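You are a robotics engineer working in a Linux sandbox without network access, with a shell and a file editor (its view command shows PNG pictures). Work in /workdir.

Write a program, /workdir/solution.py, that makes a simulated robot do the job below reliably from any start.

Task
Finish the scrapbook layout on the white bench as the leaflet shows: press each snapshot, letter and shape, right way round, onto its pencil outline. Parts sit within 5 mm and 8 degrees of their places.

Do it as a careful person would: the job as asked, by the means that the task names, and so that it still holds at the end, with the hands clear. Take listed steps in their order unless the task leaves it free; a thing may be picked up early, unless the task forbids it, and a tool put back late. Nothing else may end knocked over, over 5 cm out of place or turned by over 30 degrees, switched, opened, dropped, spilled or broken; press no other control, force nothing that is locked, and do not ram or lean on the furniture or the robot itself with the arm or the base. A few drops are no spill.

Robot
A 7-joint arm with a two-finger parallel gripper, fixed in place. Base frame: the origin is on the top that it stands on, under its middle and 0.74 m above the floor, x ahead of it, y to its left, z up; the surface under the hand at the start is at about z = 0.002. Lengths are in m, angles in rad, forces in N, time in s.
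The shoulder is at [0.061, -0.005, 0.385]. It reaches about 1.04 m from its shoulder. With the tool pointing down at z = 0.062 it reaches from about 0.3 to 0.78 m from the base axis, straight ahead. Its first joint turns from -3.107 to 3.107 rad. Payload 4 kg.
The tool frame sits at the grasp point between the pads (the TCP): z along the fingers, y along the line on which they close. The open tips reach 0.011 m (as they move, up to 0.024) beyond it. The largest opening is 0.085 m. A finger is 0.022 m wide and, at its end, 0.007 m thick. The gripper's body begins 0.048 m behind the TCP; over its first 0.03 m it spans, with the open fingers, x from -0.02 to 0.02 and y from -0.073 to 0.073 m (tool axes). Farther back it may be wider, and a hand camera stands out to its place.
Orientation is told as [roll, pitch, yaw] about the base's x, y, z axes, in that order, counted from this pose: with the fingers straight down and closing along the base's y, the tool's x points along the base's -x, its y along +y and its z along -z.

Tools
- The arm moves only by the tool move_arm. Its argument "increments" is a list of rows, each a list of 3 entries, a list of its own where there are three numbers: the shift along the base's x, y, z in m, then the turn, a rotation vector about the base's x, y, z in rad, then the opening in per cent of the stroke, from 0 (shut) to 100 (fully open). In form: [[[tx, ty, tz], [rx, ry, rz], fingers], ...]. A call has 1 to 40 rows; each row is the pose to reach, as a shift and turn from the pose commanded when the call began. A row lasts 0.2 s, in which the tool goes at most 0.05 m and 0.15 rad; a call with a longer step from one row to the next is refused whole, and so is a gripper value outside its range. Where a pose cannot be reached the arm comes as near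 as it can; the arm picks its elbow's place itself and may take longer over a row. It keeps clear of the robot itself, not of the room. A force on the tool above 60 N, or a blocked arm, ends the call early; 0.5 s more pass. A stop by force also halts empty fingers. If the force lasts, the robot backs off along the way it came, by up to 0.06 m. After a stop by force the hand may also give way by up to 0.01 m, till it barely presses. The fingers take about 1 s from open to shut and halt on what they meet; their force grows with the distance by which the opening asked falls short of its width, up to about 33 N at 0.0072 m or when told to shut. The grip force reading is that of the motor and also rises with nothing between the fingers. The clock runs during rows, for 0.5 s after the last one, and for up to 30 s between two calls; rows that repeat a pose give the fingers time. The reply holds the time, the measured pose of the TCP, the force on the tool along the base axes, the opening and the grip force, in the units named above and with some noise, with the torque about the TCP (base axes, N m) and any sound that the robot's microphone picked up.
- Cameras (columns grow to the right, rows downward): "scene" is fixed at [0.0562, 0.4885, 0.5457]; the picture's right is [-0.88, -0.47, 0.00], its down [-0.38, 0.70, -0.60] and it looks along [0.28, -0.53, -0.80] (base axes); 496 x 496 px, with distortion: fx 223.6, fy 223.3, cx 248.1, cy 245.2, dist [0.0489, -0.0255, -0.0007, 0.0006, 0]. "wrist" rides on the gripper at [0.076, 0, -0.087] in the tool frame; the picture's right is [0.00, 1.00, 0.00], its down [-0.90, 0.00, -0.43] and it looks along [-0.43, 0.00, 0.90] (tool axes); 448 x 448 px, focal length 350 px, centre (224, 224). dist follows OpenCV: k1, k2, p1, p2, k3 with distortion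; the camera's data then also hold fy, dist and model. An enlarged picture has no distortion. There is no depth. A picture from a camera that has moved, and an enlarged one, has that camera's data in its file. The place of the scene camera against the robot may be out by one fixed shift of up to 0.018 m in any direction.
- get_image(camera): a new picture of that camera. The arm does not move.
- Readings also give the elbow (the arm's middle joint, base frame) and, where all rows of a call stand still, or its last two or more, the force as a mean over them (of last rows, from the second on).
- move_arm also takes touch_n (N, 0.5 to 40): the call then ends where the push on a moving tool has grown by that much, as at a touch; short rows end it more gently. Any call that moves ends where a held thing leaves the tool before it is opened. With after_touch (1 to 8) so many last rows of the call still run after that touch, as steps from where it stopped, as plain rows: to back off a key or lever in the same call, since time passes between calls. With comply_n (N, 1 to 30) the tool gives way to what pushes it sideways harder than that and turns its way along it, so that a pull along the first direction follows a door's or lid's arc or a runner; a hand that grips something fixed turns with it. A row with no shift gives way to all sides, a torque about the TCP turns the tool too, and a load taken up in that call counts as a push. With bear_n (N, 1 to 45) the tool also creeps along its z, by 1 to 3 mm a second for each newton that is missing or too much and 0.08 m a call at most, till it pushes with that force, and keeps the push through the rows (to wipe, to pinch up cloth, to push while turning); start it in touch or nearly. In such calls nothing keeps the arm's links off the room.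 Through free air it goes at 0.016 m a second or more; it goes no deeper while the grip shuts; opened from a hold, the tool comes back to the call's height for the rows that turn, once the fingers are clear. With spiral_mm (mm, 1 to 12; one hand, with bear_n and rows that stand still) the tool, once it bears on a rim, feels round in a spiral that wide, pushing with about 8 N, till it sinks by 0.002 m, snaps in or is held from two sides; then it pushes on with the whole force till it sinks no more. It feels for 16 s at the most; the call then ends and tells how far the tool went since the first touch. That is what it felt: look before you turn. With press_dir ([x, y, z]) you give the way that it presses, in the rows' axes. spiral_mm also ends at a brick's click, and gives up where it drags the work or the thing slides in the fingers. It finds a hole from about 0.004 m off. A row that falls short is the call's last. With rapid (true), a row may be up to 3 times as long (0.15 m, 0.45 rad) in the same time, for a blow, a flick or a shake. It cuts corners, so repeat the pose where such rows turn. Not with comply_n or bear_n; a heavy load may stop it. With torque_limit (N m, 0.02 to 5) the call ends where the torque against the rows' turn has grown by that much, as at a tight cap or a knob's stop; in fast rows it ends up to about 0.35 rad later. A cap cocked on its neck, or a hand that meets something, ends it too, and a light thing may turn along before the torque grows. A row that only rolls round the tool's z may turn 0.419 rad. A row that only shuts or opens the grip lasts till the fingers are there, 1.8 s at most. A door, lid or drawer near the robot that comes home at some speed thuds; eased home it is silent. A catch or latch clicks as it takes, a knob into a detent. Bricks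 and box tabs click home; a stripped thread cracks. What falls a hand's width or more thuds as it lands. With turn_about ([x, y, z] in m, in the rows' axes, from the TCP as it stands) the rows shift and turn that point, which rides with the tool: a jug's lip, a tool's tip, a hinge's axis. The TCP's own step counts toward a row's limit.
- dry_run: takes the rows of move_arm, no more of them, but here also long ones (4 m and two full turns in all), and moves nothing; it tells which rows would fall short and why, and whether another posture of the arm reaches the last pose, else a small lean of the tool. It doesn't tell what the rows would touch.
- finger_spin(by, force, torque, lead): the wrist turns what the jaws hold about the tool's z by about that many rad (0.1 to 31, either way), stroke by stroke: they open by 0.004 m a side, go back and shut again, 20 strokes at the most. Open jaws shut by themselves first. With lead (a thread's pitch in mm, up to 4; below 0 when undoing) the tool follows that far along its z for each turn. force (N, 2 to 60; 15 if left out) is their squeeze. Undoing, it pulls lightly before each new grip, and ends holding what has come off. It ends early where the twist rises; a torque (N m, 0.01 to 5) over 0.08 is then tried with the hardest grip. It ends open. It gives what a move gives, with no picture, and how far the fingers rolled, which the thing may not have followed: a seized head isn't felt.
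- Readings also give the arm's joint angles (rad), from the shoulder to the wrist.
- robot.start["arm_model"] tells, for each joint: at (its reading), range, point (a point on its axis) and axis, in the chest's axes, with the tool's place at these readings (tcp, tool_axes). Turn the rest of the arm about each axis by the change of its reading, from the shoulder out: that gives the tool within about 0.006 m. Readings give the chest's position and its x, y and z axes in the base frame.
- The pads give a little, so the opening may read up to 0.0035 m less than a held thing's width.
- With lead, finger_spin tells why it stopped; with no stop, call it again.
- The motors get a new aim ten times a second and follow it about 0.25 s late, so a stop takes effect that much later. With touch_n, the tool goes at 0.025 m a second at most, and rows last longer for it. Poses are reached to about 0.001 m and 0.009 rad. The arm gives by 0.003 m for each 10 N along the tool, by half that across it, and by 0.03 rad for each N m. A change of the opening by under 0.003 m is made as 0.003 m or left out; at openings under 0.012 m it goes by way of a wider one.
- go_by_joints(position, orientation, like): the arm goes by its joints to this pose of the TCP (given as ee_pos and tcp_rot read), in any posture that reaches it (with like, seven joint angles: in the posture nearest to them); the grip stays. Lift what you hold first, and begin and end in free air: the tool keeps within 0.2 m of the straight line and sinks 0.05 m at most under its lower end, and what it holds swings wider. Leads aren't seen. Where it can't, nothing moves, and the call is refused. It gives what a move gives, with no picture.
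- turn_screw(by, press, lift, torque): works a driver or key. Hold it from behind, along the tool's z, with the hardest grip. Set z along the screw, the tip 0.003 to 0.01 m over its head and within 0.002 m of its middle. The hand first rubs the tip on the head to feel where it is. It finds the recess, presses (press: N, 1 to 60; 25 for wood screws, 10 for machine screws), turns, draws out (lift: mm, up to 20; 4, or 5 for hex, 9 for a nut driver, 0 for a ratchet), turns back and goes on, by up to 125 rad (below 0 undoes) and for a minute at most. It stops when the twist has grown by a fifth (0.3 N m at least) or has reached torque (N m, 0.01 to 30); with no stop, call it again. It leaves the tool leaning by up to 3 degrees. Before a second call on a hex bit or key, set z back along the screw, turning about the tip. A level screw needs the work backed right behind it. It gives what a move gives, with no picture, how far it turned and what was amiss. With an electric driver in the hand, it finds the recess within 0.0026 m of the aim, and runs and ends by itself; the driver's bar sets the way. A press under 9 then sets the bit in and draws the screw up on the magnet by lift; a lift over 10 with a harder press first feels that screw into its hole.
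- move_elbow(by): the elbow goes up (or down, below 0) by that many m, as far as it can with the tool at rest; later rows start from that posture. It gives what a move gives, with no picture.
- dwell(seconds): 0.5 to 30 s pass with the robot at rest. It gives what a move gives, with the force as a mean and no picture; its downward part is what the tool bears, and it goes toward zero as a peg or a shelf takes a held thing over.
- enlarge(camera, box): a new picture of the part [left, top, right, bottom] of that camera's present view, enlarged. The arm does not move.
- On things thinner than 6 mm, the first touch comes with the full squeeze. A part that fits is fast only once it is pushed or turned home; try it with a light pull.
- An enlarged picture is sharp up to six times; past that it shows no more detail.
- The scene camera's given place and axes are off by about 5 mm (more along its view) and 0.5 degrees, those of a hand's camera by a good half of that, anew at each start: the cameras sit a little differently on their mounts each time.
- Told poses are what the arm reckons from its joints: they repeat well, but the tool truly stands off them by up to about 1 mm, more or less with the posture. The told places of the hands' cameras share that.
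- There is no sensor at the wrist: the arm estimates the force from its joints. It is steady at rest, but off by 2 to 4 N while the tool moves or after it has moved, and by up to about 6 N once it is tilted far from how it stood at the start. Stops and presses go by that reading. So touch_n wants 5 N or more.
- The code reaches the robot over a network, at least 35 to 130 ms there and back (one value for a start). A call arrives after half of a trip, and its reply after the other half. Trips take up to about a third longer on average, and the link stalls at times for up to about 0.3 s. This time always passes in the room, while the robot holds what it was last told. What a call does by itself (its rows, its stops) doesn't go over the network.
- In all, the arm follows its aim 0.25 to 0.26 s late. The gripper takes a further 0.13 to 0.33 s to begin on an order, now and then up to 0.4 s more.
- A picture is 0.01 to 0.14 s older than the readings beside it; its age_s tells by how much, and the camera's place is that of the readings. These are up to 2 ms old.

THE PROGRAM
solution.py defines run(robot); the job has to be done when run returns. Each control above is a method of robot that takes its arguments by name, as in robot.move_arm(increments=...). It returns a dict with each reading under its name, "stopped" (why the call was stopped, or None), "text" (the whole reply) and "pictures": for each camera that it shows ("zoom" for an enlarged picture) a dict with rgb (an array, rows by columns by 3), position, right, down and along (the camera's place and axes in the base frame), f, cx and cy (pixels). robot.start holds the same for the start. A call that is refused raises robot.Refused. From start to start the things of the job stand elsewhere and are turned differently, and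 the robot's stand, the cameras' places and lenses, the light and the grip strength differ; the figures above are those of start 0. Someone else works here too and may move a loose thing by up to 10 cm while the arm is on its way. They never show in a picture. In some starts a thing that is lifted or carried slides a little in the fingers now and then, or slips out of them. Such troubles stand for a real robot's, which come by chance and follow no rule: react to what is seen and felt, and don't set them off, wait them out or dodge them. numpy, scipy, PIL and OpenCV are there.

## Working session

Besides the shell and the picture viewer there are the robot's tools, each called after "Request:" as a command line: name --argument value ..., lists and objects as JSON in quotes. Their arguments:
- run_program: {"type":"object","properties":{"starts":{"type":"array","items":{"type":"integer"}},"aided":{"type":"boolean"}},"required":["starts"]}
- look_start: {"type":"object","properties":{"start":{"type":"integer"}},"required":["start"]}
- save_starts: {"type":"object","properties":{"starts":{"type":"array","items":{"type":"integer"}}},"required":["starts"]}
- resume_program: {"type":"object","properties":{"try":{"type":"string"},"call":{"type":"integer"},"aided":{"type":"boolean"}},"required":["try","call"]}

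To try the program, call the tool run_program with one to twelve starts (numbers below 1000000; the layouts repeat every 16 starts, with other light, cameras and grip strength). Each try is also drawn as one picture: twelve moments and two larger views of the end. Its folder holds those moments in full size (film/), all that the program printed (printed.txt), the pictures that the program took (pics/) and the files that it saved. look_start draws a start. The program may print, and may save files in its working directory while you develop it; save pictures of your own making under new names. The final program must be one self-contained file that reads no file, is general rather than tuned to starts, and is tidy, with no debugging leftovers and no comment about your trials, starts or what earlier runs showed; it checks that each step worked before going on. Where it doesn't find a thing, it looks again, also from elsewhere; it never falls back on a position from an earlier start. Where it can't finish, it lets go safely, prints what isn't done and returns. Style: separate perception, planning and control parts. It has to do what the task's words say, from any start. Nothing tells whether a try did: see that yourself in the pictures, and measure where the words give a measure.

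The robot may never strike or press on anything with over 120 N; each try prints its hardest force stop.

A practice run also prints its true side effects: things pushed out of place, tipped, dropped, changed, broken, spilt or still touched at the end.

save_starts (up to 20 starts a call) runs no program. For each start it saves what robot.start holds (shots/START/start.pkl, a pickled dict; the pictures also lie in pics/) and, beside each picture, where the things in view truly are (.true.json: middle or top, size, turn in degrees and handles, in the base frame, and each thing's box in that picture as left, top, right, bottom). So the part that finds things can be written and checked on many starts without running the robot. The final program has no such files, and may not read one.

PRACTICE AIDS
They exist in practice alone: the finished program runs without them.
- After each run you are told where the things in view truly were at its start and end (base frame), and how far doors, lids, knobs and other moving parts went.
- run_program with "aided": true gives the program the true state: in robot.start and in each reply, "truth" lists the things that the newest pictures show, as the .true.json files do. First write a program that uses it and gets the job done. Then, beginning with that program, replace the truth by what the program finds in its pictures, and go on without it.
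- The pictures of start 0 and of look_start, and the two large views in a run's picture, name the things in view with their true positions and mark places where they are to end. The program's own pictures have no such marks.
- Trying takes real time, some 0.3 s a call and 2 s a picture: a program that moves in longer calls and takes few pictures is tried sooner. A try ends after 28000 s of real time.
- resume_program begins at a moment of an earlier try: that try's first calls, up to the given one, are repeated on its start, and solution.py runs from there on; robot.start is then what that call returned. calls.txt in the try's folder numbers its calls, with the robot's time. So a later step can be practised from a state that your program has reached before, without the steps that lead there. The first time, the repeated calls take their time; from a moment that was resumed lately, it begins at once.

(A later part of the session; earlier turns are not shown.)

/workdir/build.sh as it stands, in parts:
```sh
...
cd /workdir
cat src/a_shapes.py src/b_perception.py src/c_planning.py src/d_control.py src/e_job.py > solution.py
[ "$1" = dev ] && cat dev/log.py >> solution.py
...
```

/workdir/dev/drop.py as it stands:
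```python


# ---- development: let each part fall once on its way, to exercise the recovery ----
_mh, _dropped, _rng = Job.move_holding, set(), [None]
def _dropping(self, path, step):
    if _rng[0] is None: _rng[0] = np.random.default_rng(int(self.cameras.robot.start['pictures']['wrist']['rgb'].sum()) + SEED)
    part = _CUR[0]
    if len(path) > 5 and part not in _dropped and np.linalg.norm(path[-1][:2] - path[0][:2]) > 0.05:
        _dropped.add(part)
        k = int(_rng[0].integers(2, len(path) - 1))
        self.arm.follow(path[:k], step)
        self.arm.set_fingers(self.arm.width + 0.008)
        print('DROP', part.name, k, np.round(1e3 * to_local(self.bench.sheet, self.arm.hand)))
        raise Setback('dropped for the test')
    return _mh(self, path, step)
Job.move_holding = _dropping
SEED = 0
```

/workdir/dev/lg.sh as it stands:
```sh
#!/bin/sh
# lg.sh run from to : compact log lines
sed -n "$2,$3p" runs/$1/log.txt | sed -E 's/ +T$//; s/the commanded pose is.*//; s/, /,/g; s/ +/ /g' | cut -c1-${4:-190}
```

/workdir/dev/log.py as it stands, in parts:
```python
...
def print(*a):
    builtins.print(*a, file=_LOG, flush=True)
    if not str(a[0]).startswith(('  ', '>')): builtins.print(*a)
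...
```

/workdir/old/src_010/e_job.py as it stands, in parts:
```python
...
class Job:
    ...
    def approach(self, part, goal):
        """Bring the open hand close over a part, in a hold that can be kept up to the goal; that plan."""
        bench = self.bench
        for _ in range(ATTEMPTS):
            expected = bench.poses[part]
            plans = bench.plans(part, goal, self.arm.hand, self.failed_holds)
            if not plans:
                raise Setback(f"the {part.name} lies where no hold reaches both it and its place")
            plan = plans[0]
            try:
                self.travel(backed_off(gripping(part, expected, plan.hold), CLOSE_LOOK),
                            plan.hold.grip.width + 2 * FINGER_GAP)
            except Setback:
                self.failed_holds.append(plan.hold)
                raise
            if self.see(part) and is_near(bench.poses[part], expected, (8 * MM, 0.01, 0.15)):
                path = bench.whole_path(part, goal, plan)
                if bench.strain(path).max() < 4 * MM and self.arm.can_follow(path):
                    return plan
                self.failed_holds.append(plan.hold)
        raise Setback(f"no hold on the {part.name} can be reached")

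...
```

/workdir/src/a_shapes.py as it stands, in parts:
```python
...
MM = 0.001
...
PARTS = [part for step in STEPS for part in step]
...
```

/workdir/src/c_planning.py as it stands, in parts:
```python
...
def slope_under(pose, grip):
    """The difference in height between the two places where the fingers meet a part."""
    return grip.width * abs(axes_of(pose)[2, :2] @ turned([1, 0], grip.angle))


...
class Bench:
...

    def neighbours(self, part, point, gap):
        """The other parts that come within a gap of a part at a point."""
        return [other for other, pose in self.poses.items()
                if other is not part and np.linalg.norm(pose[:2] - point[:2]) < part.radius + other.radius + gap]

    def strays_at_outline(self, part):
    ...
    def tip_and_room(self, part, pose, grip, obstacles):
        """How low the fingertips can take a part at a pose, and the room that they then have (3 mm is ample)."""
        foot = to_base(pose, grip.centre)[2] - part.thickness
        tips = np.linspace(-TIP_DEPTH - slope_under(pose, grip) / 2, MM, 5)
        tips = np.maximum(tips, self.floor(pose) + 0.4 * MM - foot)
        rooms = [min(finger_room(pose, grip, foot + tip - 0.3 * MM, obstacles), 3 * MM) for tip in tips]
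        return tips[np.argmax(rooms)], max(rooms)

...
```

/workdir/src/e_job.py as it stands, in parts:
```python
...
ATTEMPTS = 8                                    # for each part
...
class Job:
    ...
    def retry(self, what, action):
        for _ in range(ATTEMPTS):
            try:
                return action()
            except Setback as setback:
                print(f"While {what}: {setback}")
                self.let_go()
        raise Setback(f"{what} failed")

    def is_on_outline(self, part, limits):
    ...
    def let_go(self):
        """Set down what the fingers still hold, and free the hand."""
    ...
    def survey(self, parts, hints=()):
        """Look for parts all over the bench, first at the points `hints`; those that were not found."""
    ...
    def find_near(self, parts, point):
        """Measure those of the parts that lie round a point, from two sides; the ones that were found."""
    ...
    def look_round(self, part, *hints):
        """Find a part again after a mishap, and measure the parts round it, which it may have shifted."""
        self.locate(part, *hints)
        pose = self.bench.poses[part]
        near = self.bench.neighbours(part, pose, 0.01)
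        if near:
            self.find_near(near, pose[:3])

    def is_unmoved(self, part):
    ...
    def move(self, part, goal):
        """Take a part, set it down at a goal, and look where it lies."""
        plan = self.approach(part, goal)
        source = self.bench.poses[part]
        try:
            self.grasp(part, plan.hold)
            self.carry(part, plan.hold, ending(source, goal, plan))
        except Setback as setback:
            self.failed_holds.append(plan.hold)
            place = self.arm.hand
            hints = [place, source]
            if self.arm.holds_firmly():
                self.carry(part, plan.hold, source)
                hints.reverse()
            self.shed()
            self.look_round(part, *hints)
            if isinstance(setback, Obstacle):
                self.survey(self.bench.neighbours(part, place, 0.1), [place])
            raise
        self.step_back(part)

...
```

```bash
cd /workdir && cat dev/e4.py | cut -c1-200 | head -50; cut -c1-170 runs/006_start0/printed.txt | head -50
```

```text
def reach(w): return 0.0113+np.sqrt(0.0572**2-(w/2-0.006)**2)-np.sqrt(0.0572**2-0.0365**2)
def tcp_for(pt,yaw,tilt,w,low):
    """pt: xy of the contact's middle; low: height of the fingers' lowest corner"""
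    R=YT(yaw,tilt); s=0.011 if tilt<0.05 else min(0.011,0.005/3*(1/np.tan(tilt)-np.tan(tilt)))
    h=R[:,0]*[1,1,0]; h/=np.linalg.norm(h)
    corner=np.array([pt[0],pt[1],low])-s*h
    return corner-R@np.array([-0.011,0,reach(w)])
def run(robot):
    a=B(robot); pi=np.pi; up=np.array([0,0,1.])
    W=lambda u,v,z=0.004: np.array([0.31+v/1000,0.12-u/1000,z])
    pc=lambda w: w/0.085*100
    def truth(name,tag):
        r=a.pic(tag)
        for t in r['truth'] if isinstance(r['truth'],list) else r['truth']['things']:
            if name in t['name']: print('   TRUTH',tag,t['centre'],t['yaw'],t['tilt'],t['foot_top_z'],{k:v for k,v in t.items() if k not in('centre','yaw','tilt','foot_top_z','box','size','name')})
    def move(name,src,dst,yaw,tilt,w,via=None):
        p=tcp_for(src,yaw,tilt,w,0.0122)
        a.to(p+0.06*up,yaw,tilt,grip=pc(w+0.014)); truth(name,name+'0')
        a.to(p,step=0.015); a.to(p,grip=pc(w-0.004),hold=4); truth(name,name+'1')
        a.to(p+0.025*up,step=0.015); truth(name,name+'2')
        q=tcp_for(dst,yaw,tilt,w,0.0052)
        if via is not None: a.to([via[0],via[1],p[2]+0.025])
        a.to(q+0.025*up); truth(name,name+'3')
        a.to(q+0.003*up,step=0.015)
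        a.to(q-0.003*up,step=0.002,touch_n=5); truth(name,name+'4')
        return q
    def nudge(name,dst,yaw,w,tag):
        q=tcp_for(dst,yaw,0,w,0.0055)
        a.to(q+0.03*up,yaw,0,grip=pc(w+0.012),hold=3); a.to(q,step=0.015); a.to(q,grip=pc(w-0.004),hold=4)
        a.to(q+0.006*up,step=0.001,touch_n=6); truth(name,tag)
        a.to(q,step=0.002); a.to(q,grip=pc(w+0.012),hold=3); a.to(q+0.03*up)

    a.yaw=-1.5*pi; a.grip=pc(0.052)
    def F(tag):
        r=a.last=robot.dwell(seconds=0.8); print('   ',tag,r['ee_pos'],r['ft_force'],r['gripper_width'],r['grasp_force'],[x for x in r['text'].split('\n') if 'sound' in x or 'hear' in x])
    def rel(d,grip=None,n=1,**kw):
        if grip is not None: a.grip=grip
        r=a.last=robot.move_arm(increments=[[list(d),[0,0,0],a.grip]]*n,**kw)
        ex=[x for x in r['text'].split('\n') if not x.startswith(('t:','ee_pos','tcp_rot','ft_force','torque','gripper_w','grasp_f','joint','elbow','chest','mean f'))]
        if ex: print('   TEXT',ex)
    def pull(name,dst,yaw,w,squash,tag):
        q=tcp_for(dst,yaw,0,w,0.0055)
        a.to(q+0.03*up,yaw,0,grip=pc(w+0.012),hold=3); a.to(q,step=0.015); a.to(q,grip=pc(w-squash),hold=4)
        F('gripped')
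        for k in range(6): rel([0,0,0.0006]); F('pull')
        truth(name,tag)
        rel([0,0,-0.0036]); a.to(q,grip=pc(w+0.012),hold=3); a.to(q+0.03*up)
    def press(dst,z,N,secs):
        a.to([dst[0],dst[1],z+0.04],grip=0,hold=5); a.to([dst[0],dst[1],z+0.028],step=0.01)
        a.to([dst[0],dst[1],z+0.018],step=0.002,touch_n=5)
to [0.4167 0.1483 0.0582] -4.71 0 -> [0.4161, 0.1476, 0.058] rerr 0.005 F [1.8, 0.9, 0.4] w 0.0521 0.1 q [0.67, 0.85, 0.4, 2.08, -0.89, 0.38, -1.12] stop None t 98.0 ['me
to [0.4167 0.1483 0.0282] -4.71 0 -> [0.417, 0.1484, 0.0278] rerr 0.007 F [2.0, 0.9, -0.2] w 0.0521 0.0 q [0.62, 0.92, 0.32, 2.06, -0.94, 0.32, -1.07] stop None t 99.2 []
to [0.4167 0.1483 0.0282] -4.71 0 -> [0.4169, 0.1484, 0.0281] rerr 0.005 F [1.6, 1.0, 1.1] w 0.0383 1.7 q [0.61, 0.92, 0.3, 2.07, -0.96, 0.3, -1.06] stop None t 100.9 ['m
    gripped [0.4169, 0.1484, 0.0281] [1.7, 1.0, 1.1] 0.0383 1.2 []
    pull [0.4168, 0.1485, 0.0288] [1.9, 0.2, -0.3] 0.0383 1.2 []
    pull [0.4168, 0.1485, 0.0288] [1.9, 0.1, -0.3] 0.0383 1.3 []
    pull [0.4168, 0.1484, 0.03] [2.5, 0.8, -0.7] 0.0383 1.2 []
    pull [0.4169, 0.1484, 0.0309] [2.8, -0.2, 0.0] 0.0383 1.0 []
    pull [0.4169, 0.1484, 0.031] [2.9, -0.2, -0.1] 0.0383 1.0 []
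    pull [0.4166, 0.1483, 0.0318] [1.9, 0.4, 0.4] 0.0383 1.3 []
   TRUTH a [0.417, 0.148, 0.011] -90.0 0 [0.008, 0.015] {}
to [0.4167 0.1483 0.0282] -4.71 0 -> [0.4168, 0.1485, 0.0282] rerr 0.005 F [2.1, 1.3, 0.7] w 0.0524 0.0 q [0.61, 0.92, 0.3, 2.07, -0.95, 0.3, -1.06] stop None t 118.6 ['m
to [0.4167 0.1483 0.0582] -4.71 0 -> [0.4164, 0.148, 0.0583] rerr 0.007 F [2.2, -0.9, 0.6] w 0.0524 0.0 q [0.68, 0.85, 0.4, 2.08, -0.88, 0.38, -1.13] stop None t 119.6 []
to [0.4167 0.1483 0.051 ] -4.71 0 -> [0.4164, 0.1487, 0.0513] rerr 0.006 F [1.1, 0.4, 0.3] w 0.0 26.8 q [0.66, 0.87, 0.38, 2.08, -0.9, 0.37, -1.1] stop None t 121.5 ['mea
to [0.4167 0.1483 0.039 ] -4.71 0 -> [0.4174, 0.1477, 0.0385] rerr 0.004 F [2.0, -0.7, -0.2] w 0.0 26.7 q [0.63, 0.89, 0.34, 2.07, -0.93, 0.34, -1.09] stop None t 122.7 [
to [0.4167 0.1483 0.029 ] -4.71 0 -> [0.4171, 0.1482, 0.0353] rerr 0.004 F [1.3, 0.1, 0.3] w 0.0 23.0 q [0.62, 0.9, 0.33, 2.07, -0.93, 0.33, -1.08] stop stopped in row 5:
    bearing [0.4174, 0.1483, 0.0352] [0.3, -0.5, 7.1] 0.0 22.5 []
    bearing [0.4175, 0.1483, 0.0352] [0.3, -0.5, 7.1] 0.0 23.3 []
to [0.4167 0.1483 0.051 ] -4.71 0 -> [0.4158, 0.1487, 0.0476] rerr 0.008 F [1.4, 1.0, -0.2] w 0.0 26.6 q [0.66, 0.87, 0.37, 2.08, -0.91, 0.35, -1.1] stop None t 132.1 []
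to [0.4167 0.1483 0.0582] -4.71 0 -> [0.4171, 0.1475, 0.058] rerr 0.002 F [1.6, 0.5, -0.8] w 0.0524 0.0 q [0.67, 0.85, 0.4, 2.08, -0.89, 0.38, -1.12] stop None t 133.6 ['
to [0.4167 0.1483 0.0282] -4.71 0 -> [0.4164, 0.1484, 0.028] rerr 0.002 F [2.5, 0.5, -0.6] w 0.0524 0.0 q [0.61, 0.92, 0.3, 2.07, -0.95, 0.3, -1.06] stop None t 134.8 []
to [0.4167 0.1483 0.0282] -4.71 0 -> [0.4164, 0.1481, 0.0281] rerr 0.002 F [3.7, 0.4, 0.0] w 0.0389 0.2 q [0.61, 0.92, 0.31, 2.07, -0.95, 0.3, -1.06] stop stopped in row 
    gripped [0.4164, 0.1482, 0.0281] [3.7, 0.4, -0.1] 0.0389 0.8 []
    pull [0.4166, 0.1484, 0.0292] [2.5, 0.6, 0.1] 0.0389 1.0 []
    pull [0.4166, 0.1484, 0.0292] [2.6, 0.6, 0.1] 0.0389 1.4 []
    pull [0.4166, 0.1481, 0.0301] [1.9, 0.6, 0.3] 0.0389 0.8 []
    pull [0.4166, 0.1481, 0.0301] [2.0, 0.6, 0.3] 0.0389 0.8 []
    pull [0.4168, 0.1482, 0.031] [2.6, 0.1, 1.4] 0.0389 1.0 []
    pull [0.4165, 0.1481, 0.0319] [2.3, 0.6, 0.3] 0.0389 0.8 []
   TRUTH b [0.416, 0.149, 0.011] -90.0 0 [0.008, 0.015] {}
to [0.4167 0.1483 0.0282] -4.71 0 -> [0.4164, 0.1481, 0.0282] rerr 0.003 F [1.6, -0.2, -0.5] w 0.0524 0.0 q [0.61, 0.92, 0.31, 2.07, -0.95, 0.3, -1.06] stop None t 154.7 
to [0.4167 0.1483 0.0582] -4.71 0 -> [0.4174, 0.1485, 0.0588] rerr 0.002 F [0.9, 1.1, -0.5] w 0.0524 0.1 q [0.67, 0.85, 0.4, 2.08, -0.88, 0.39, -1.13] stop None t 155.7 [
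to [0.4167 0.1483 0.051 ] -4.71 0 -> [0.4162, 0.1478, 0.0503] rerr 0.011 F [0.6, 0.6, -0.4] w 0.0 25.1 q [0.66, 0.87, 0.38, 2.08, -0.9, 0.36, -1.11] stop None t 157.6 ['m
to [0.4167 0.1483 0.039 ] -4.71 0 -> [0.4166, 0.1486, 0.039] rerr 0.003 F [1.8, 0.8, 1.3] w 0.0 25.7 q [0.63, 0.89, 0.34, 2.07, -0.93, 0.33, -1.09] stop None t 158.8 []
to [0.4167 0.1483 0.029 ] -4.71 0 -> [0.4162, 0.1489, 0.0353] rerr 0.003 F [0.1, 1.5, 0.1] w 0.0 22.6 q [0.63, 0.9, 0.33, 2.07, -0.94, 0.32, -1.08] stop stopped in row 5:
    bearing [0.4198, 0.1495, 0.0349] [-1.5, -1.4, 35.2] 0.0 22.8 []
    bearing [0.4198, 0.1496, 0.0349] [-1.3, -1.3, 35.1] 0.0 22.4 []
to [0.4167 0.1483 0.051 ] -4.71 0 -> [0.4139, 0.1473, 0.0376] rerr 0.006 F [1.7, 1.0, 0.4] w 0.0 24.9 q [0.63, 0.9, 0.34, 2.08, -0.93, 0.33, -1.09] stop None t 169.3 []
to [0.4167 0.1483 0.0582] -4.71 0 -> [0.4164, 0.1486, 0.0576] rerr 0.004 F [2.4, 0.9, 0.3] w 0.0516 0.1 q [0.68, 0.85, 0.4, 2.08, -0.88, 0.39, -1.13] stop None t 170.8 ['
to [0.4167 0.1483 0.0282] -4.71 0 -> [0.4169, 0.1483, 0.0282] rerr 0.004 F [0.7, 1.4, -0.5] w 0.0521 0.0 q [0.6, 0.92, 0.3, 2.07, -0.95, 0.29, -1.06] stop None t 172.0 []
to [0.4167 0.1483 0.0282] -4.71 0 -> [0.4174, 0.1482, 0.0285] rerr 0.003 F [1.2, 1.5, 2.2] w 0.0383 2.4 q [0.62, 0.92, 0.32, 2.06, -0.94, 0.31, -1.07] stop None t 173.7 [
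    gripped [0.4174, 0.1482, 0.0285] [1.5, 1.4, 2.1] 0.0383 1.6 []
    pull [0.4173, 0.1482, 0.0285] [1.4, 1.4, 2.1] 0.0383 2.3 []
    pull [0.4167, 0.1483, 0.0293] [1.5, 0.4, -0.3] 0.0383 0.5 []
    pull [0.4167, 0.1483, 0.0293] [1.5, 0.4, -0.3] 0.0383 1.6 []
    pull [0.4166, 0.1484, 0.0302] [2.6, 0.7, 0.0] 0.0383 1.3 []
    pull [0.4167, 0.1483, 0.0311] [1.5, 0.3, 0.0] 0.0383 1.7 []
    pull [0.4167, 0.1483, 0.0311] [1.5, 0.4, -0.1] 0.0383 1.7 []
   TRUTH c [0.417, 0.15, 0.01] -93.0 0 [0.007, 0.014] {}
to [0.4167 0.1483 0.0282] -4.71 0 -> [0.4167, 0.1483, 0.0281] rerr 0.01 F [1.1, -0.1, 0.9] w 0.0524 0.1 q [0.6, 0.91, 0.3, 2.08, -0.95, 0.29, -1.05] stop None t 191.4 ['m
```

View /workdir/v/leaf.png

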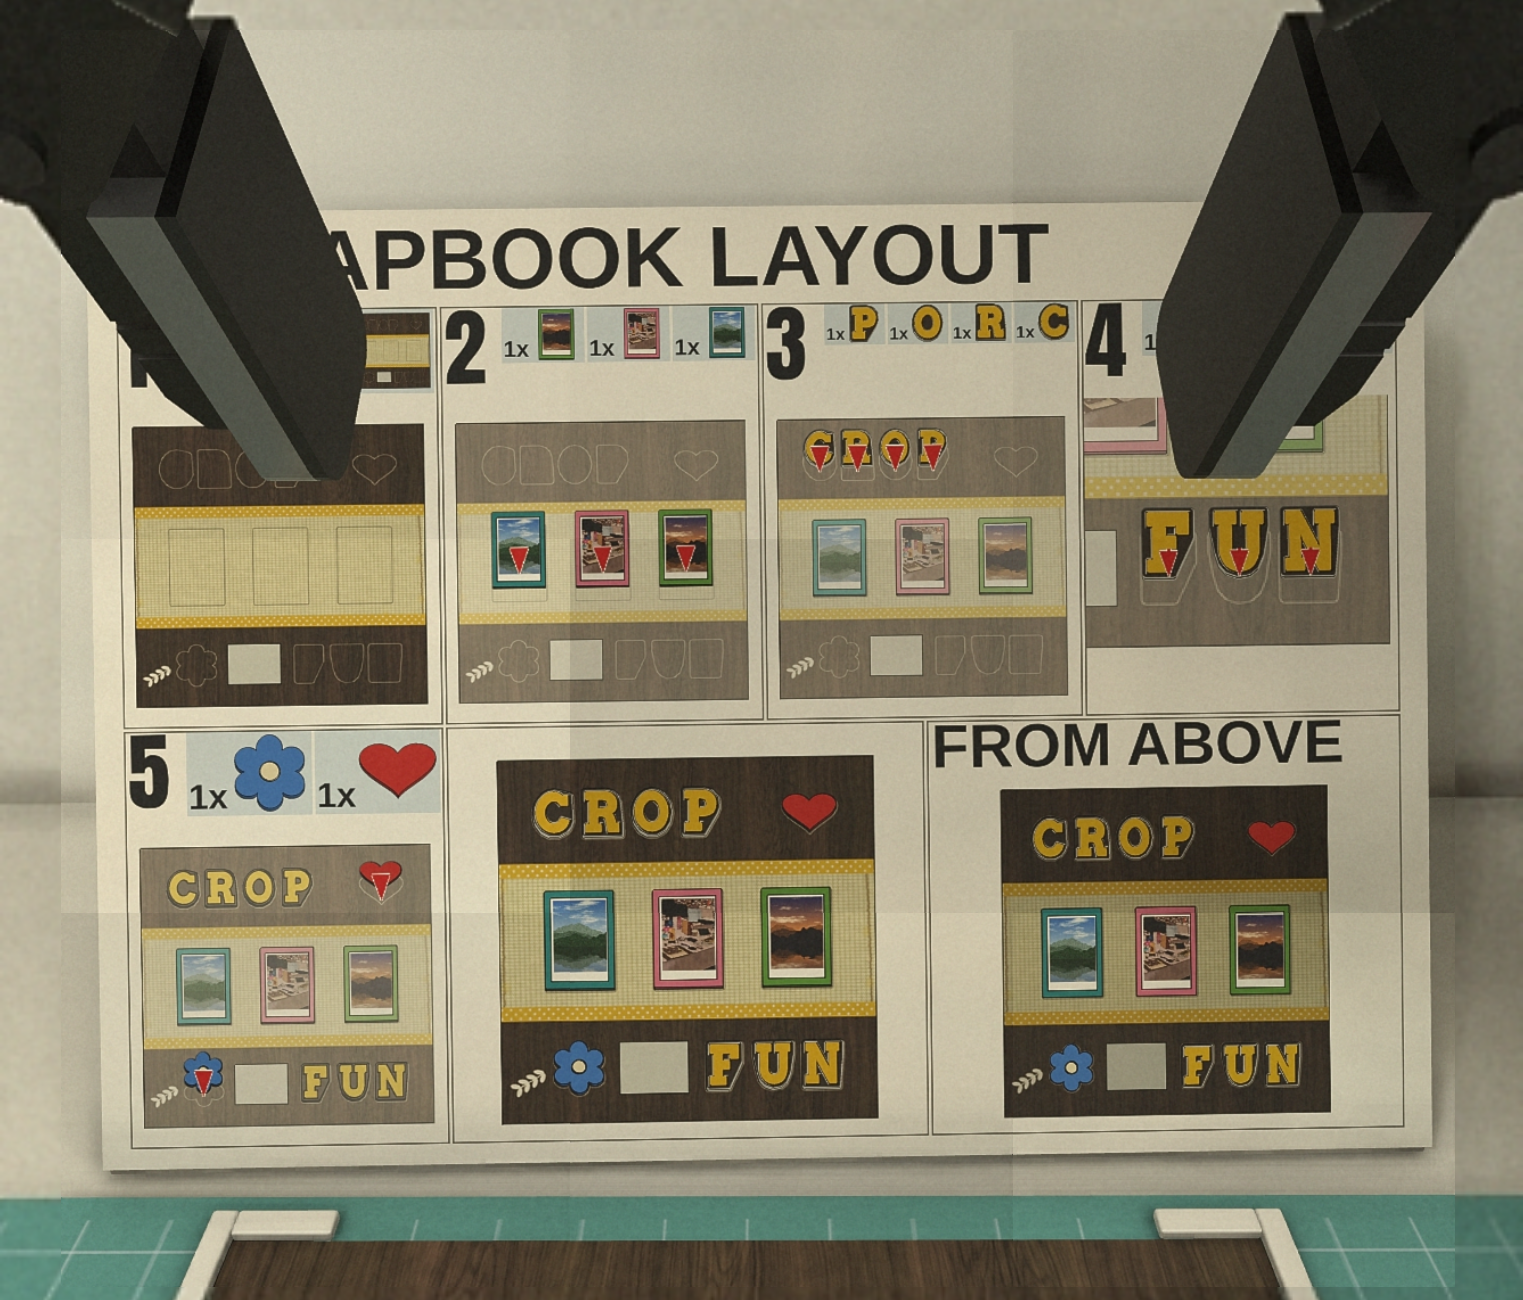

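```bash
cd /workdir && grep -H "TRUTH moved" runs/023_*/log.txt runs/016_*/log.txt | cut -c6-150 | head -20; for r in runs/023_*; do echo $r $(grep -c "^> survey" $r/log.txt) surveys $(grep -c "^> grasp" $r/log.txt) grasps $(grep -c "^> push" $r/log.txt) pushes $(grep -c REFUSED $r/log.txt) refused $(grep -c " dry " $r/log.txt) dry; done; cat dev/drop.py >> solution.py
```

```text
runs/023_start0 8 surveys 15 grasps 0 pushes 0 refused 0 dry
runs/023_start12 8 surveys 16 grasps 0 pushes 0 refused 0 dry
runs/023_start15 7 surveys 16 grasps 0 pushes 0 refused 0 dry
runs/023_start3 5 surveys 14 grasps 0 pushes 0 refused 0 dry
runs/023_start5 9 surveys 15 grasps 0 pushes 0 refused 0 dry
runs/023_start8 5 surveys 14 grasps 0 pushes 0 refused 0 dry
```

Request:
run_program --starts '[10,7,9,1]' --aided true

```text
start 10: the program ran to its end; ended at 1444 s after 985 calls; force stops 0; side effects: none; picture: runs/024_start10/film.png
truly, at the start (base frame, m): foam sticker c middle [0.318, 0.461, 0.014], turned -90.0 degrees; foam sticker r middle [0.396, 0.527, 0.014], turned -90.0 degrees; foam sticker o middle [0.24, 0.395, 0.014], turned -90.0 degrees; foam sticker p middle [0.318, 0.527, 0.014], turned -90.0 degrees; foam sticker f middle [0.24, 0.527, 0.014], turned -90.0 degrees; foam sticker u middle [0.396, 0.461, 0.014], turned -90.0 degrees; foam sticker n middle [0.318, 0.395, 0.014], turned -90.0 degrees; teal framed snapshot middle [0.39, -0.112, 0.014], turned -90.0 degrees; pink framed snapshot middle [0.27, -0.065, 0.014], turned -90.0 degrees; green framed snapshot middle [0.27, -0.16, 0.014], turned -90.0 degrees; red foam heart middle [0.237, 0.461, 0.014], turned -90.0 degrees; blue foam flower middle [0.396, 0.395, 0.015],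 turned -90.0 degrees; scrapbook layout leaflet middle [0.579, 0.17, 0.133], turned -90.0 degrees; pencil marked layout sheet middle [0.31, 0.17, 0.004], turned -90.0 degrees
truly, at the end (base frame, m): foam sticker c middle [0.37, 0.321, 0.008], turned -116.0 degrees; foam sticker r middle [0.417, 0.238, 0.008], turned -91.0 degrees; foam sticker o middle [0.418, 0.197, 0.008], turned -92.0 degrees; foam sticker p middle [0.417, 0.16, 0.008], turned -90.0 degrees; foam sticker f middle [0.24, 0.527, 0.014], turned -90.0 degrees; foam sticker u middle [0.396, 0.461, 0.014], turned -90.0 degrees; foam sticker n middle [0.318, 0.395, 0.014], turned -90.0 degrees; teal framed snapshot middle [0.311, 0.258, 0.007], turned -90.0 degrees; pink framed snapshot middle [0.309, 0.17, 0.007], turned -90.0 degrees; green framed snapshot middle [0.31, 0.083, 0.007], turned -91.0 degrees; red foam heart middle [0.237, 0.461, 0.014], turned -90.0 degrees; blue foam flower middle [0.396, 0.395, 0.015], turned -90.0 degrees; pencil marked layout sheet middle [0.311, 0.171, 0.004], turned -90.0 degrees; scrapbook layout leaflet middle [0.579, 0.17, 0.133], turned -90.0 degrees
DROP green snapshot 8 [277.  -3.]
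While laying the green snapshot: dropped for the test
DROP pink snapshot 7 [188. -28.]
While laying the pink snapshot: dropped for the test
DROP teal snapshot 12 [146.  51.]
While laying the teal snapshot: dropped for the test
DROP letter P 7 [-288.   27.]
While laying the letter P: dropped for the test
DROP letter O 25 [-68.  71.]
While laying the letter O: dropped for the test
DROP letter R 13 [-246.   94.]
While laying the letter R: dropped for the test
DROP letter C 22 [-163.   77.]
While laying the letter C: the letter C is not to be seen
While laying the letter C: the letter C is not to be seen
While laying the letter C: the letter C is not to be seen
While laying the letter C: the letter C is not to be seen
While laying the letter C: the letter C is not to be seen
While laying the letter C: the letter C is not to be seen
While laying the letter C: the letter C is not to be seen
While laying the letter C: the letter C is not to be seen
Giving up: laying the letter C failed
Not done: letter C, letter N, letter U, letter F, flower, heart
real 1327 cpu 189 calls 985

start 7: the program ran to its end; ended at 1169 s after 887 calls; force stops 0; side effects: none; picture: runs/024_start7/film.png
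truly, at the start (base frame, m): foam sticker c middle [0.586, 0.136, 0.014], turned -135.0 degrees; foam sticker r middle [0.688, 0.128, 0.014], turned -135.0 degrees; foam sticker o middle [0.484, 0.145, 0.014], turned -135.0 degrees; foam sticker p middle [0.633, 0.183, 0.014], turned -135.0 degrees; foam sticker f middle [0.578, 0.238, 0.014], turned -135.0 degrees; foam sticker u middle [0.641, 0.081, 0.014], turned -135.0 degrees; foam sticker n middle [0.54, 0.09, 0.014], turned -135.0 degrees; teal framed snapshot middle [0.232, -0.32, 0.014], turned -135.0 degrees; pink framed snapshot middle [0.18, -0.202, 0.014], turned -135.0 degrees; green framed snapshot middle [0.113, -0.269, 0.014], turned -135.0 degrees; red foam heart middle [0.529, 0.194, 0.014], turned -135.0 degrees; blue foam flower middle [0.595, 0.035, 0.015], turned -135.0 degrees
truly, at the end (base frame, m): foam sticker c middle [0.586, 0.136, 0.014], turned -135.0 degrees; foam sticker r middle [0.688, 0.128, 0.014], turned -135.0 degrees; foam sticker o middle [0.484, 0.145, 0.014], turned -135.0 degrees; foam sticker p middle [0.494, -0.092, 0.008], turned -131.0 degrees; foam sticker f middle [0.578, 0.238, 0.014], turned -135.0 degrees; foam sticker u middle [0.641, 0.081, 0.014], turned -135.0 degrees; foam sticker n middle [0.54, 0.09, 0.014], turned -135.0 degrees; teal framed snapshot middle [0.437, -0.002, 0.007], turned -135.0 degrees; pink framed snapshot middle [0.376, -0.064, 0.007], turned -135.0 degrees; green framed snapshot middle [0.312, -0.125, 0.007], turned -135.0 degrees; red foam heart middle [0.529, 0.194, 0.014], turned -135.0 degrees; blue foam flower middle [0.595, 0.035, 0.015], turned -135.0 degrees; pencil marked layout sheet middle [0.375, -0.064, 0.004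], turned -135.0 degrees; scrapbook layout leaflet middle [0.571, -0.253, 0.133], turned -134.0 degrees
DROP green snapshot 22 [162.   4.]
While laying the green snapshot: dropped for the test
DROP pink snapshot 25 [47. -7.]
While laying the pink snapshot: dropped for the test
DROP teal snapshot 26 [-26.  13.]
While laying the teal snapshot: dropped for the test
DROP letter P 23 [-92.  80.]
While laying the letter P: the letter P is not to be seen
While laying the letter P: the letter P is not to be seen
While laying the letter P: the letter P is not to be seen
While laying the letter P: the letter P is not to be seen
While laying the letter P: the letter P is not to be seen
While laying the letter P: the letter P is not to be seen
While laying the letter P: the letter P is not to be seen
While laying the letter P: the letter P is not to be seen
Giving up: laying the letter P failed
Not done: letter P, letter O, letter R, letter C, letter N, letter U, letter F, flower, heart
real 1213 cpu 236 calls 887

start 9: the program ran to its end; ended at 715 s after 506 calls; force stops 0; side effects: none; picture: runs/024_start9/film.png
truly, at the start (base frame, m): foam sticker c middle [0.318, 0.311, 0.014], turned -90.0 degrees; foam sticker r middle [0.396, 0.377, 0.014], turned -90.0 degrees; foam sticker o middle [0.24, 0.245, 0.014], turned -90.0 degrees; foam sticker p middle [0.318, 0.377, 0.014], turned -90.0 degrees; foam sticker f middle [0.24, 0.377, 0.014], turned -90.0 degrees; foam sticker u middle [0.396, 0.311, 0.014], turned -90.0 degrees; foam sticker n middle [0.318, 0.245, 0.014], turned -90.0 degrees; teal framed snapshot middle [0.39, -0.262, 0.014], turned -90.0 degrees; pink framed snapshot middle [0.27, -0.215, 0.014], turned -90.0 degrees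; green framed snapshot middle [0.27, -0.31, 0.014], turned -90.0 degrees; red foam heart middle [0.237, 0.311, 0.014], turned -90.0 degrees; blue foam flower middle [0.396, 0.245, 0.015], turned -90.0 degrees; pencil marked layout sheet middle [0.31, 0.02, 0.004], turned -90.0 degrees
truly, at the end (base frame, m): foam sticker c middle [0.318, 0.311, 0.014], turned -90.0 degrees; foam sticker r middle [0.4, 0.319, 0.014], turned -88.0 degrees; foam sticker o middle [0.417, 0.048, 0.008], turned -90.0 degrees; foam sticker p middle [0.418, 0.01, 0.008], turned -90.0 degrees; foam sticker f middle [0.24, 0.377, 0.014], turned -90.0 degrees; foam sticker u middle [0.415, 0.081, 0.008], turned -91.0 degrees; foam sticker n middle [0.318, 0.245, 0.014], turned -90.0 degrees; teal framed snapshot middle [0.31, 0.107, 0.007], turned -90.0 degrees; pink framed snapshot middle [0.31, 0.019, 0.007], turned -90.0 degrees; green framed snapshot middle [0.311, -0.069, 0.007], turned -90.0 degrees; red foam heart middle [0.237, 0.311, 0.014], turned -90.0 degrees; blue foam flower middle [0.396, 0.245, 0.015], turned -90.0 degrees; pencil marked layout sheet middle [0.31, 0.02, 0.004], turned -90.0 degrees; scrapbook layout leaflet middle [0.587, 0.04, 0.133], turned -89.0 degrees
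DROP green snapshot 10 [257. -28.]
While laying the green snapshot: dropped for the test
DROP pink snapshot 8 [180. -29.]
While laying the pink snapshot: dropped for the test
DROP teal snapshot 21 [35. 27.]
While laying the teal snapshot: dropped for the test
DROP letter P 4 [-326.   17.]
While laying the letter P: dropped for the test
DROP letter O 6 [-193.  -41.]
While laying the letter O: dropped for the test
DROP letter R 7 [-304.   89.]
While laying the letter R: dropped for the test
While laying the letter R: something lies under it
While laying the letter R: the fingers get at the letter R from no side
While laying the letter R: the fingers get at the letter R from no side
While laying the letter R: the fingers get at the letter R from no side
While laying the letter R: the fingers get at the letter R from no side
While laying the letter R: the fingers get at the letter R from no side
While laying the letter R: the fingers get at the letter R from no side
Giving up: laying the letter R failed
Not done: letter R, letter C, letter N, letter U, letter F, flower, heart
real 628 cpu 73 calls 506

start 1: the program ran to its end; ended at 1333 s after 910 calls; force stops 0; side effects: none; picture: runs/024_start1/film.png
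truly, at the start (base frame, m): foam sticker c middle [0.318, 0.461, 0.014], turned -90.0 degrees; foam sticker r middle [0.396, 0.527, 0.014], turned -90.0 degrees; foam sticker o middle [0.24, 0.395, 0.014], turned -90.0 degrees; foam sticker p middle [0.318, 0.527, 0.014], turned -90.0 degrees; foam sticker f middle [0.24, 0.527, 0.014], turned -90.0 degrees; foam sticker u middle [0.396, 0.461, 0.014], turned -90.0 degrees; foam sticker n middle [0.318, 0.395, 0.014], turned -90.0 degrees; teal framed snapshot middle [0.39, -0.112, 0.014], turned -90.0 degrees; pink framed snapshot middle [0.27, -0.065, 0.014], turned -90.0 degrees; green framed snapshot middle [0.27, -0.16, 0.014], turned -90.0 degrees; red foam heart middle [0.237, 0.461, 0.014], turned -90.0 degrees; blue foam flower middle [0.396, 0.395, 0.015], turned -90.0 degrees
truly, at the end (base frame, m): foam sticker c middle [0.417, 0.279, 0.008], turned -89.0 degrees; foam sticker r middle [0.417, 0.238, 0.008], turned -90.0 degrees; foam sticker o middle [0.416, 0.198, 0.008], turned -90.0 degrees; foam sticker p middle [0.417, 0.159, 0.008], turned -91.0 degrees; foam sticker f middle [0.203, 0.142, 0.008], turned -90.0 degrees; foam sticker u middle [0.203, 0.101, 0.008], turned -90.0 degrees; foam sticker n middle [0.203, 0.061, 0.008], turned -90.0 degrees; teal framed snapshot middle [0.312, 0.258, 0.007], turned -91.0 degrees; pink framed snapshot middle [0.31, 0.17, 0.007], turned -90.0 degrees; green framed snapshot middle [0.311, 0.082, 0.007], turned -90.0 degrees; red foam heart middle [0.413, 0.071, 0.007], turned -90.0 degrees; blue foam flower middle [0.204, 0.259, 0.008], turned -90.0 degrees; pencil marked layout sheet middle [0.31, 0.17, 0.004], turned -90.0 degrees; scrapbook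 layout leaflet middle [0.589, 0.12, 0.133], turned -90.0 degrees
DROP green snapshot 14 [232.  16.]
While laying the green snapshot: dropped for the test
DROP pink snapshot 3 [219. -34.]
While laying the pink snapshot: dropped for the test
DROP teal snapshot 10 [171.  55.]
While laying the teal snapshot: dropped for the test
DROP letter P 9 [-264.   35.]
While laying the letter P: dropped for the test
While laying the letter O: stopped in row 9: the held thing left the tool; the commanded pose is now the measured one
DROP letter R 17 [-207.   97.]
While laying the letter R: dropped for the test
DROP letter C 8 [-247.   31.]
While laying the letter C: dropped for the test
DROP letter N 6 [-174.  -12.]
While laying the letter N: dropped for the test
While laying the letter N: stopped in row 7: the held thing left the tool; the commanded pose is now the measured one
DROP letter U 20 [-67. -36.]
While laying the letter U: dropped for the test
DROP letter F 20 [-121.  -93.]
While laying the letter F: dropped for the test
DROP flower 22 [-130.  -49.]
While laying the flower: dropped for the test
DROP heart 26 [34. 82.]
While laying the heart: dropped for the test
All parts are pressed onto their outlines.
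real 1193 cpu 117 calls 910
```

```bash
cd /workdir && for x in "024_start10 C" "024_start7 P"; do set -- $x; n=$(grep -n "DROP letter $2" runs/$1/log.txt | cut -d: -f1); dev/lg.sh $1 $((n-1)) $((n+24)) 170 | sed -E 's/ q \[.*//' | grep -v "sight6 letter [^$2]"; done
```

```text
 #491 t743.0 n3 [0.3867,0.3336,0.0531] [0.002,0.003,-1.576] F [0.8,-1.7,0.1] w 0.0451 0.0
DROP letter C 22 [-163. 77.]
 #492 t744.2 n3 [0.3864,0.3334,0.0528] [0.002,0.003,-1.576] F [0.5,-1.8,-0.4] w 0.0451 1.0
 #493 t745.4 n3 [0.3863,0.3334,0.0527] [0.002,0.002,-1.576] F [0.1,-1.8,-0.9] w 0.0451 0.1
 #494 t746.6 n3 [0.3863,0.3334,0.0526] [0.0,0.002,-1.576] F [-0.1,-1.9,-1.2] w 0.0449 0.4
 #495 t748.1 n4 [0.3866,0.3324,0.077] [0.0,0.003,-1.576] F [1.6,-2.3,-2.8] w 0.0449 0.0
 #496 t750.1 n3 [0.3868,0.3325,0.077] [0.0,0.003,-1.576] F [1.6,-2.4,-2.8] w 0.0048 36.0
 #497 t751.3 n3 [0.3868,0.3325,0.0769] [0.0,0.003,-1.576] F [1.6,-2.4,-2.9] w 0.0048 35.7
 #498 t752.5 n3 [0.3868,0.3325,0.0769] [0.0,0.003,-1.576] F [1.7,-2.3,-2.8] w 0.0043 35.5
 #499 t754.4 n3 [0.3868,0.3325,0.0769] [0.0,0.003,-1.576] F [1.6,-2.4,-2.8] w 0.0427 0.1
 #500 t756.6 n3 [0.3868,0.3326,0.0769] [0.0,0.003,-1.576] F [1.6,-2.4,-2.8] w 0.0 30.7
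 #501 t758.6 n3 [0.3868,0.3326,0.0768] [0.0,0.003,-1.576] F [1.7,-2.4,-2.9] w 0.042 0.0
> survey 
 #502 t760.9 J0.03 [0.3862,0.2958,0.2883] [-0.002,0.298,-1.601] F [-0.1,-2.0,-1.9] w 0.042 0.0
 #503 t761.9 n2 [0.3849,0.2959,0.2878] [0.0,0.3,-1.601] F [0.2,-2.0,-1.3] w 0.0852 0.6
 #504 pic get_image
 #505 pic enlarge
 sight6 letter C [ 0.4169 0.1977 0.0109 4.7183 0.0693 -0.0586] like 0.81 share 0.81 dguess [ 1. -0.5 -3. 0.5] err [ 46.9 -123.3 -0.1 26.3] tilt 180
 #506 pic enlarge
 sight6 letter C [ 0.3955 0.4559 0.03 4.5304 -0.3266 0.0366] like 0.65 share 0.45 dguess [ -1.3 -4.5 16.1 -10.3] err [ 25.5 134.9 19. 15.6] tilt 180
 #507 pic enlarge
 sight6 letter C [0.4117 0.1789 0.0209 6.4846 0.1253 0.3155] like 0.46 share 0.22 dguess [ -1.3 1.2 6.9 101.7] err [ 41.7 -142.1 9.9 127.5] tilt 180
 #508 t765.9 J0.04 [0.3159,0.4242,0.2878] [0.0,0.298,-1.601] F [0.0,-2.4,-0.4] w 0.0847 0.1
 #509 t766.9 n2 [0.3168,0.4244,0.2887] [0.0,0.3,-1.601] F [-0.5,-2.5,-1.4] w 0.0847 0.0
 #275 t436.2 n3 [0.4965,-0.0562,0.0527] [-0.002,0.004,-2.365] F [-0.9,-0.1,1.0] w 0.0448 0.0
DROP letter P 23 [-92. 80.]
 #276 t437.4 n3 [0.4965,-0.0561,0.0526] [-0.002,0.004,-2.365] F [-1.1,0.1,1.2] w 0.0448 0.0
 #277 t438.7 n4 [0.4967,-0.0559,0.0783] [0.0,0.004,-2.365] F [-0.6,0.1,0.4] w 0.0448 0.1
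 #278 t440.9 n3 [0.4969,-0.0561,0.0782] [0.004,0.0,-2.365] F [-0.4,-0.2,1.0] w 0.0048 37.7
 #279 t442.0 n3 [0.4969,-0.0561,0.0782] [0.004,0.0,-2.365] F [-0.5,-0.2,1.0] w 0.0048 37.7
 #280 t443.2 n3 [0.4969,-0.0561,0.0782] [0.004,0.0,-2.365] F [-0.4,-0.1,1.0] w 0.0048 38.3
 #281 t444.4 n3 [0.4969,-0.0561,0.0782] [0.004,0.0,-2.365] F [-0.4,-0.1,0.8] w 0.0428 0.0
 #282 t446.0 n3 [0.4968,-0.0567,0.078] [-0.007,-0.002,-2.365] F [0.0,-0.4,1.0] w 0.0039 36.6
 #283 t447.2 n3 [0.4968,-0.0568,0.0781] [-0.007,-0.002,-2.365] F [-0.2,-0.5,1.0] w 0.0039 36.3
 #284 t448.3 n3 [0.4969,-0.0566,0.0781] [0.0,-0.005,-2.365] F [-0.2,-0.3,0.7] w 0.0039 36.8
 #285 t450.3 n3 [0.4968,-0.0566,0.078] [0.0,-0.005,-2.365] F [-0.2,-0.5,0.5] w 0.0428 0.1
 #286 t452.4 n3 [0.4968,-0.0566,0.078] [0.0,-0.005,-2.365] F [-0.4,-0.5,0.4] w 0.0 29.4
 #287 t454.4 n3 [0.4968,-0.0566,0.0779] [0.0,-0.005,-2.365] F [-0.3,-0.5,0.5] w 0.0423 0.1
> survey 
 #288 t456.8 J0.03 [0.4694,-0.0812,0.2884] [0.0,0.3,-2.403] F [-0.3,0.0,0.5] w 0.0423 0.1
 #289 t458.3 n2 [0.4695,-0.0812,0.2883] [-0.002,0.3,-2.395] F [-0.6,0.1,0.7] w 0.0848 0.0
 #290 pic get_image
 #291 pic enlarge
 sight6 letter P [ 0.5414 0.0922 0.0108 3.9087 0.1934 -0.047 ] like 0.56 share 0.39 dguess [-2.5 -3.2 -3.3 0.2] err [ 47.4 184.2 -0.2 -5. ] tilt 180
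 #292 pic enlarge
 sight6 letter P [ 0.5414 0.0924 0.0104 3.9041 0.2196 -0.07 ] like 0.56 share 0.40 dguess [ 4. 8.4 -3.7 -0.1] err [ 47.4 184.4 -0.6 -5.3] tilt 180
 #293 t462.4 J0.01 [0.6066,0.1582,0.2883] [-0.002,0.3,-2.398] F [-1.3,0.0,2.2] w 0.0848 0.1
 #294 t463.4 n2 [0.6058,0.1572,0.288] [0.002,0.297,-2.402] F [-1.4,0.6,1.5] w 0.0848 0.1
 #295 pic get_image
 #296 pic enlarge
```

```bash
cd /workdir && n=$(grep -n "DROP letter R" runs/024_start9/log.txt | cut -d: -f1); dev/lg.sh 024_start9 $n $((n+200)) 160 | sed -E 's/ q \[.*//' | grep -E "^>|triang letter [RU]|T \[|While|TRUTH|sight. letter [RU]|pic get" | head -50
```

```text
> survey 
 #432 pic get_image
 sight6 letter R [ 0.3997 0.3193 0.0269 4.7485 -0.0111 -0.1081] like 0.99 share 1.00 dguess [ 0.1 0.7 12.9 2. ] err [-0.3 -0.7 1.9 0.1] tilt 0
 #436 pic get_image
 sight6 letter R [ 0.3999 0.3189 0.0244 4.7441 0.0267 -0.0026] like 0.98 share 1.00 dguess [ 0.2 -0.4 -2.5 -0.3] err [-0.1 -1.1 -0.6 -0.2] tilt 0
 triang letter R [0.3998 0.3192 0.0238 4.7463 0.0264 0.0035] tiltdeg 1.5 err [-0.2 -0.8 -1.2 -0.1] tilt 0
 #440 pic get_image
 sight6 letter U [ 0.3311 0.3113 0.078 4.7668 -0.0895 -0.3894] like 0.64 share 0.40 dguess [13.2 0.5 54.2 3.1] err [-64.9 0.3 60. 3.1] tilt 0
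 sight6 letter U [ 0.3999 0.3181 0.0387 7.8528 0.2554 -0.1505] like 0.70 share 0.47 dguess [ -1.6 -1.1 14.9 179.9] err [ 3.9 7.1 20.7 179.9] tilt 0
 sight6 letter U [0.3208 0.2482 0.0353 4.698 0.0902 0.0437] like 0.57 share 0.50 dguess [ 1.2 2.4 11.5 -0.9] err [-75.2 -62.8 17.3 -0.8] tilt 0
While laying the letter R: dropped for the test
> let_go
> lay letter R
> approach letter R 
 #447 pic get_image
 sight3 letter R [0.3994 0.3198 0.0238 4.7511 0.0264 0.0035] like 0.98 share 0.98 dguess [-0.3 0.6 0. 0.3] err [-0.6 -0.2 -1.2 0.2] tilt 0
> grasp letter R grip 90 twist -9.42 lean 0.0 tip 1.0
 #450 t649.0 n6T [0.3989,0.3242,0.0409] [-0.005,0.004,1.606] F [-1.2,0.9,-0.7] w 0.052 0.0
> carry letter R grip 90 twist -9.42 lean 0.0 tip 1.0 
 TRUTH moved foam sticker u [0.396,0.311,0.014] -90.0 -> [0.396,0.311,0.027] -90.0 0
 TRUTH moved foam sticker u [0.396,0.311,0.027] -90.0 -> [0.413,0.079,0.027] -92.0 0
 #455 pic get_image
 sight3 letter R [0.4164 0.0865 0.037 4.733 0. 0. ] like 0.90 share 0.80 dguess [-0.5 -1.6 0. 1.2] err [ 0.4 -0.5 -0. 1.2] tilt 0
 TRUTH moved foam sticker u [0.413,0.079,0.027] -92.0 -> [0.414,0.081,0.01] -93.0 9
 #457 t658.1 n5T [0.4174,0.0937,0.0345] [-0.003,0.002,1.55] F [-0.3,0.5,1.3] w 0.0364 3.8
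 #458 t659.4 n4T [0.4177,0.0938,0.0337] [0.005,-0.002,1.55] F [-1.6,0.1,1.9] w 0.0367 4.0
> carry letter R grip 90 twist -9.42 lean 0.0 tip 1.0 
 #462 pic get_image
 sight3 letter R [0.3984 0.3201 0.037 4.7757 0.0264 0.0035] like 0.80 share 0.47 dguess [-1. 0.3 0. 1.4] err [-0.6 2.1 -5. 1.6] tilt 9
 #464 t667.6 n5T [0.3995,0.3241,0.037] [-0.002,0.004,1.609] F [-1.6,0.4,0.4] w 0.0364 3.8
> survey 
 #471 pic get_image
 sight6 letter R [ 0.4001 0.3184 0.0202 4.7481 0.0329 -0.1057] like 0.99 share 1.00 dguess [ 0.7 0.3 6.2 -0.2] err [ 0.1 -0.6 2.2 0. ] tilt 0
 #475 pic get_image
 sight6 letter R [ 0.4006 0.3175 0.0187 4.7451 0.0177 -0.0066] like 0.98 share 1.00 dguess [ 0.5 -0.9 -1.5 -0.2] err [ 0.6 -1.5 0.7 -0.1] tilt 0
 triang letter R [0.4 0.3184 0.0169 4.7482 0.0258 0.002 ] tiltdeg 1.5 err [ 0. -0.6 -1.1 0.1] tilt 0
 #479 pic get_image
 sight6 letter U [ 0.4001 0.3174 0.0316 1.5748 0.2504 -0.1508] like 0.71 share 0.48 dguess [ 0.1 -1. 14.7 -179.8] err [ -14.9 236.4 20.6 -178.8] tilt 0
 sight6 letter U [ 0.3308 0.3113 0.0757 4.7555 -0.1035 -0.3874] like 0.65 share 0.40 dguess [14.3 -0.4 58.9 2.4] err [-84.2 230.3 64.7 3.5] tilt 0
 sight6 letter U [0.3209 0.2482 0.0349 4.6984 0.0885 0.0528] like 0.57 share 0.51 dguess [ 2.7 3.3 18. -0.8] err [-94.1 167.2 23.9 0.2] tilt 0
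> survey 
 #485 pic get_image
 #492 pic get_image
While laying the letter R: something lies under it
> let_go
> lay letter R
> push letter R
While laying the letter R: the fingers get at the letter R from no side
> let_go
> lay letter R
```

```bash
cd /workdir && python3 - <<'E'
def sub(f, a, b):
    s = open(f).read(); assert s.count(a) == 1, (f, a, s.count(a)); open(f, 'w').write(s.replace(a, b))
A, B, C, E = 'src/a_shapes.py', 'src/b_perception.py', 'src/c_planning.py', 'src/e_job.py'
sub(E, '''        for _ in range(ATTEMPTS):
            try:
                return action()
            except Setback as setback:
                print(f"While {what}: {setback}")
                self.let_go()
''', '''        """Try a step until it works.  After meeting something unknown, or failing twice, look at all parts anew."""
        in_doubt = False
        for attempt in range(ATTEMPTS):
            try:
                if in_doubt and self.bench.poses:
                    self.survey(PARTS)
                return action()
            except Setback as setback:
                print(f"While {what}: {setback}")
                self.let_go()
                in_doubt = attempt > 0 or isinstance(setback, Obstacle)
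''')
sub(E, """        except Setback as setback:
            self.failed_holds.append(plan.hold)
            place = self.arm.hand
            hints = [place, source]
""", """        except Setback:
            self.failed_holds.append(plan.hold)
            hints = [self.arm.hand, source]
""")
sub(E, """            if isinstance(setback, Obstacle):
                self.survey(self.bench.neighbours(part, place, 0.1), [place])
""", "")
sub(E, """        pose = self.bench.poses[part]
        near = self.bench.neighbours(part, pose, 0.01)
        if near:
            self.find_near(near, pose[:3])
""", """        near = self.bench.neighbours(part)
        if near:
            self.find_near(near, self.bench.poses[part][:3])
""")
sub(C, '''    def neighbours(self, part, point, gap):
        """The other parts that come within a gap of a part at a point."""
        return [other for other, pose in self.poses.items()
                if other is not part and np.linalg.norm(pose[:2] - point[:2]) < part.radius + other.radius + gap]
''', '''    def neighbours(self, part):
        """The other parts that a part may touch."""
        return [other for other, pose in self.poses.items() if other is not part
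                and np.linalg.norm((pose - self.poses[part])[:2]) < part.radius + other.radius + 0.01]
''')
sub(C, "slope_under(pose, grip) / 2, MM, 5)", "slope_under(pose, grip) / 2, 2 * MM, 6)")
sub(C, "foot + tip - 0.3 * MM, obstacles)", "foot + tip - MM, obstacles)")
E
./build.sh dev; python3 dev/t10.py 2>&1 | cut -c1-130 | head -16
```

```text
1645 solution.py
U (3, -67, 18, 0, 0) room -3.7 push from [-30.16 -64.78] by [29. -0.] tipz 5.0 yaw/lean [-3.142 -0.1  ] cpu 0.6
pink (150, -26, 0, 0, 0) room -6.0 push from [150.  27.] by [ -0. -19.] tipz 5.0 yaw/lean [-1.571  0.   ] cpu 0.5
pink (25, -4, 0, 0, 0) room -7.0 push from [25. 49.] by [ -0. -44.] tipz 5.0 yaw/lean [-1.571  0.   ] cpu 0.5
pink (45, -7, 0, 3.5, -7) room -4.6 push from [43.989 46.   ] by [ -0. -94.] tipz 5.0 yaw/lean [-4.712  0.3  ] cpu 0.5
pink (45, -7, 0, 3.5, 7) room -4.6 push from [43.989 46.   ] by [ -0. -94.] tipz 5.0 yaw/lean [-4.712  0.3  ] cpu 0.5
pink (130, -20, 0, 3.5, 7) room -5.6 push from [ 90.209 -17.78 ] by [44. -0.] tipz 11.0 yaw/lean [-3.142 -0.1  ] cpu 0.5
pink (130, -20, 0, 3.5, -7) room -5.6 push from [127.816  33.   ] by [ -0. -59.] tipz 5.0 yaw/lean [-4.712  0.4  ] cpu 0.5
pink (88, -14, 0, 6, 0) room 3.0 plans 16 Hold(grip=Grip(angle=np.float64(0.0), centre=array([0., 0.]), width=0.056, penalty=0.0),
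green (199, -34, 0, 4.5, 10) room -6.0 push from [191.336 -87.   ] by [ 0. 94.] tipz 4.0 yaw/lean [-1.571  0.4  ] cpu 0.4
green (300, -34, 0, 4.5, -10) room -5.0 push from [302.22  19.  ] by [ -0. -94.] tipz 4.0 yaw/lean [-4.712 -0.1  ] cpu 0.5
teal (44, 40, 0, 6, 0) room 3.0 plans 38 Hold(grip=Grip(angle=np.float64(0.0), centre=array([0., 0.]), width=0.056, penalty=0.0), 
teal (-60, 5, 0, 0, 0) room -4.0 push from [-60. -48.] by [ 0. 44.] tipz 5.0 yaw/lean [-1.571  0.   ] cpu 0.6
R (-60, 70, 10, 0, 0) room 3.0 plans 0 cpu 0.0
U (44, -20, 0, 4, 0) room 3.0 plans 4 Hold(grip=Grip(angle=np.float64(1.5707963267948966), centre=array([0., 0.]), width=0.04, pen
F (45, -66, 0, 0, 0) room 3.0 plans 5 Hold(grip=Grip(angle=np.float64(1.5707963267948966), centre=array([-0.004,  0.   ]), width=0
C (-100, 66, 30, 0, 0) room -1.4 push from [-69.544  66.   ] by [-19.   0.] tipz 5.0 yaw/lean [-3.142  0.   ] cpu 0.5
```

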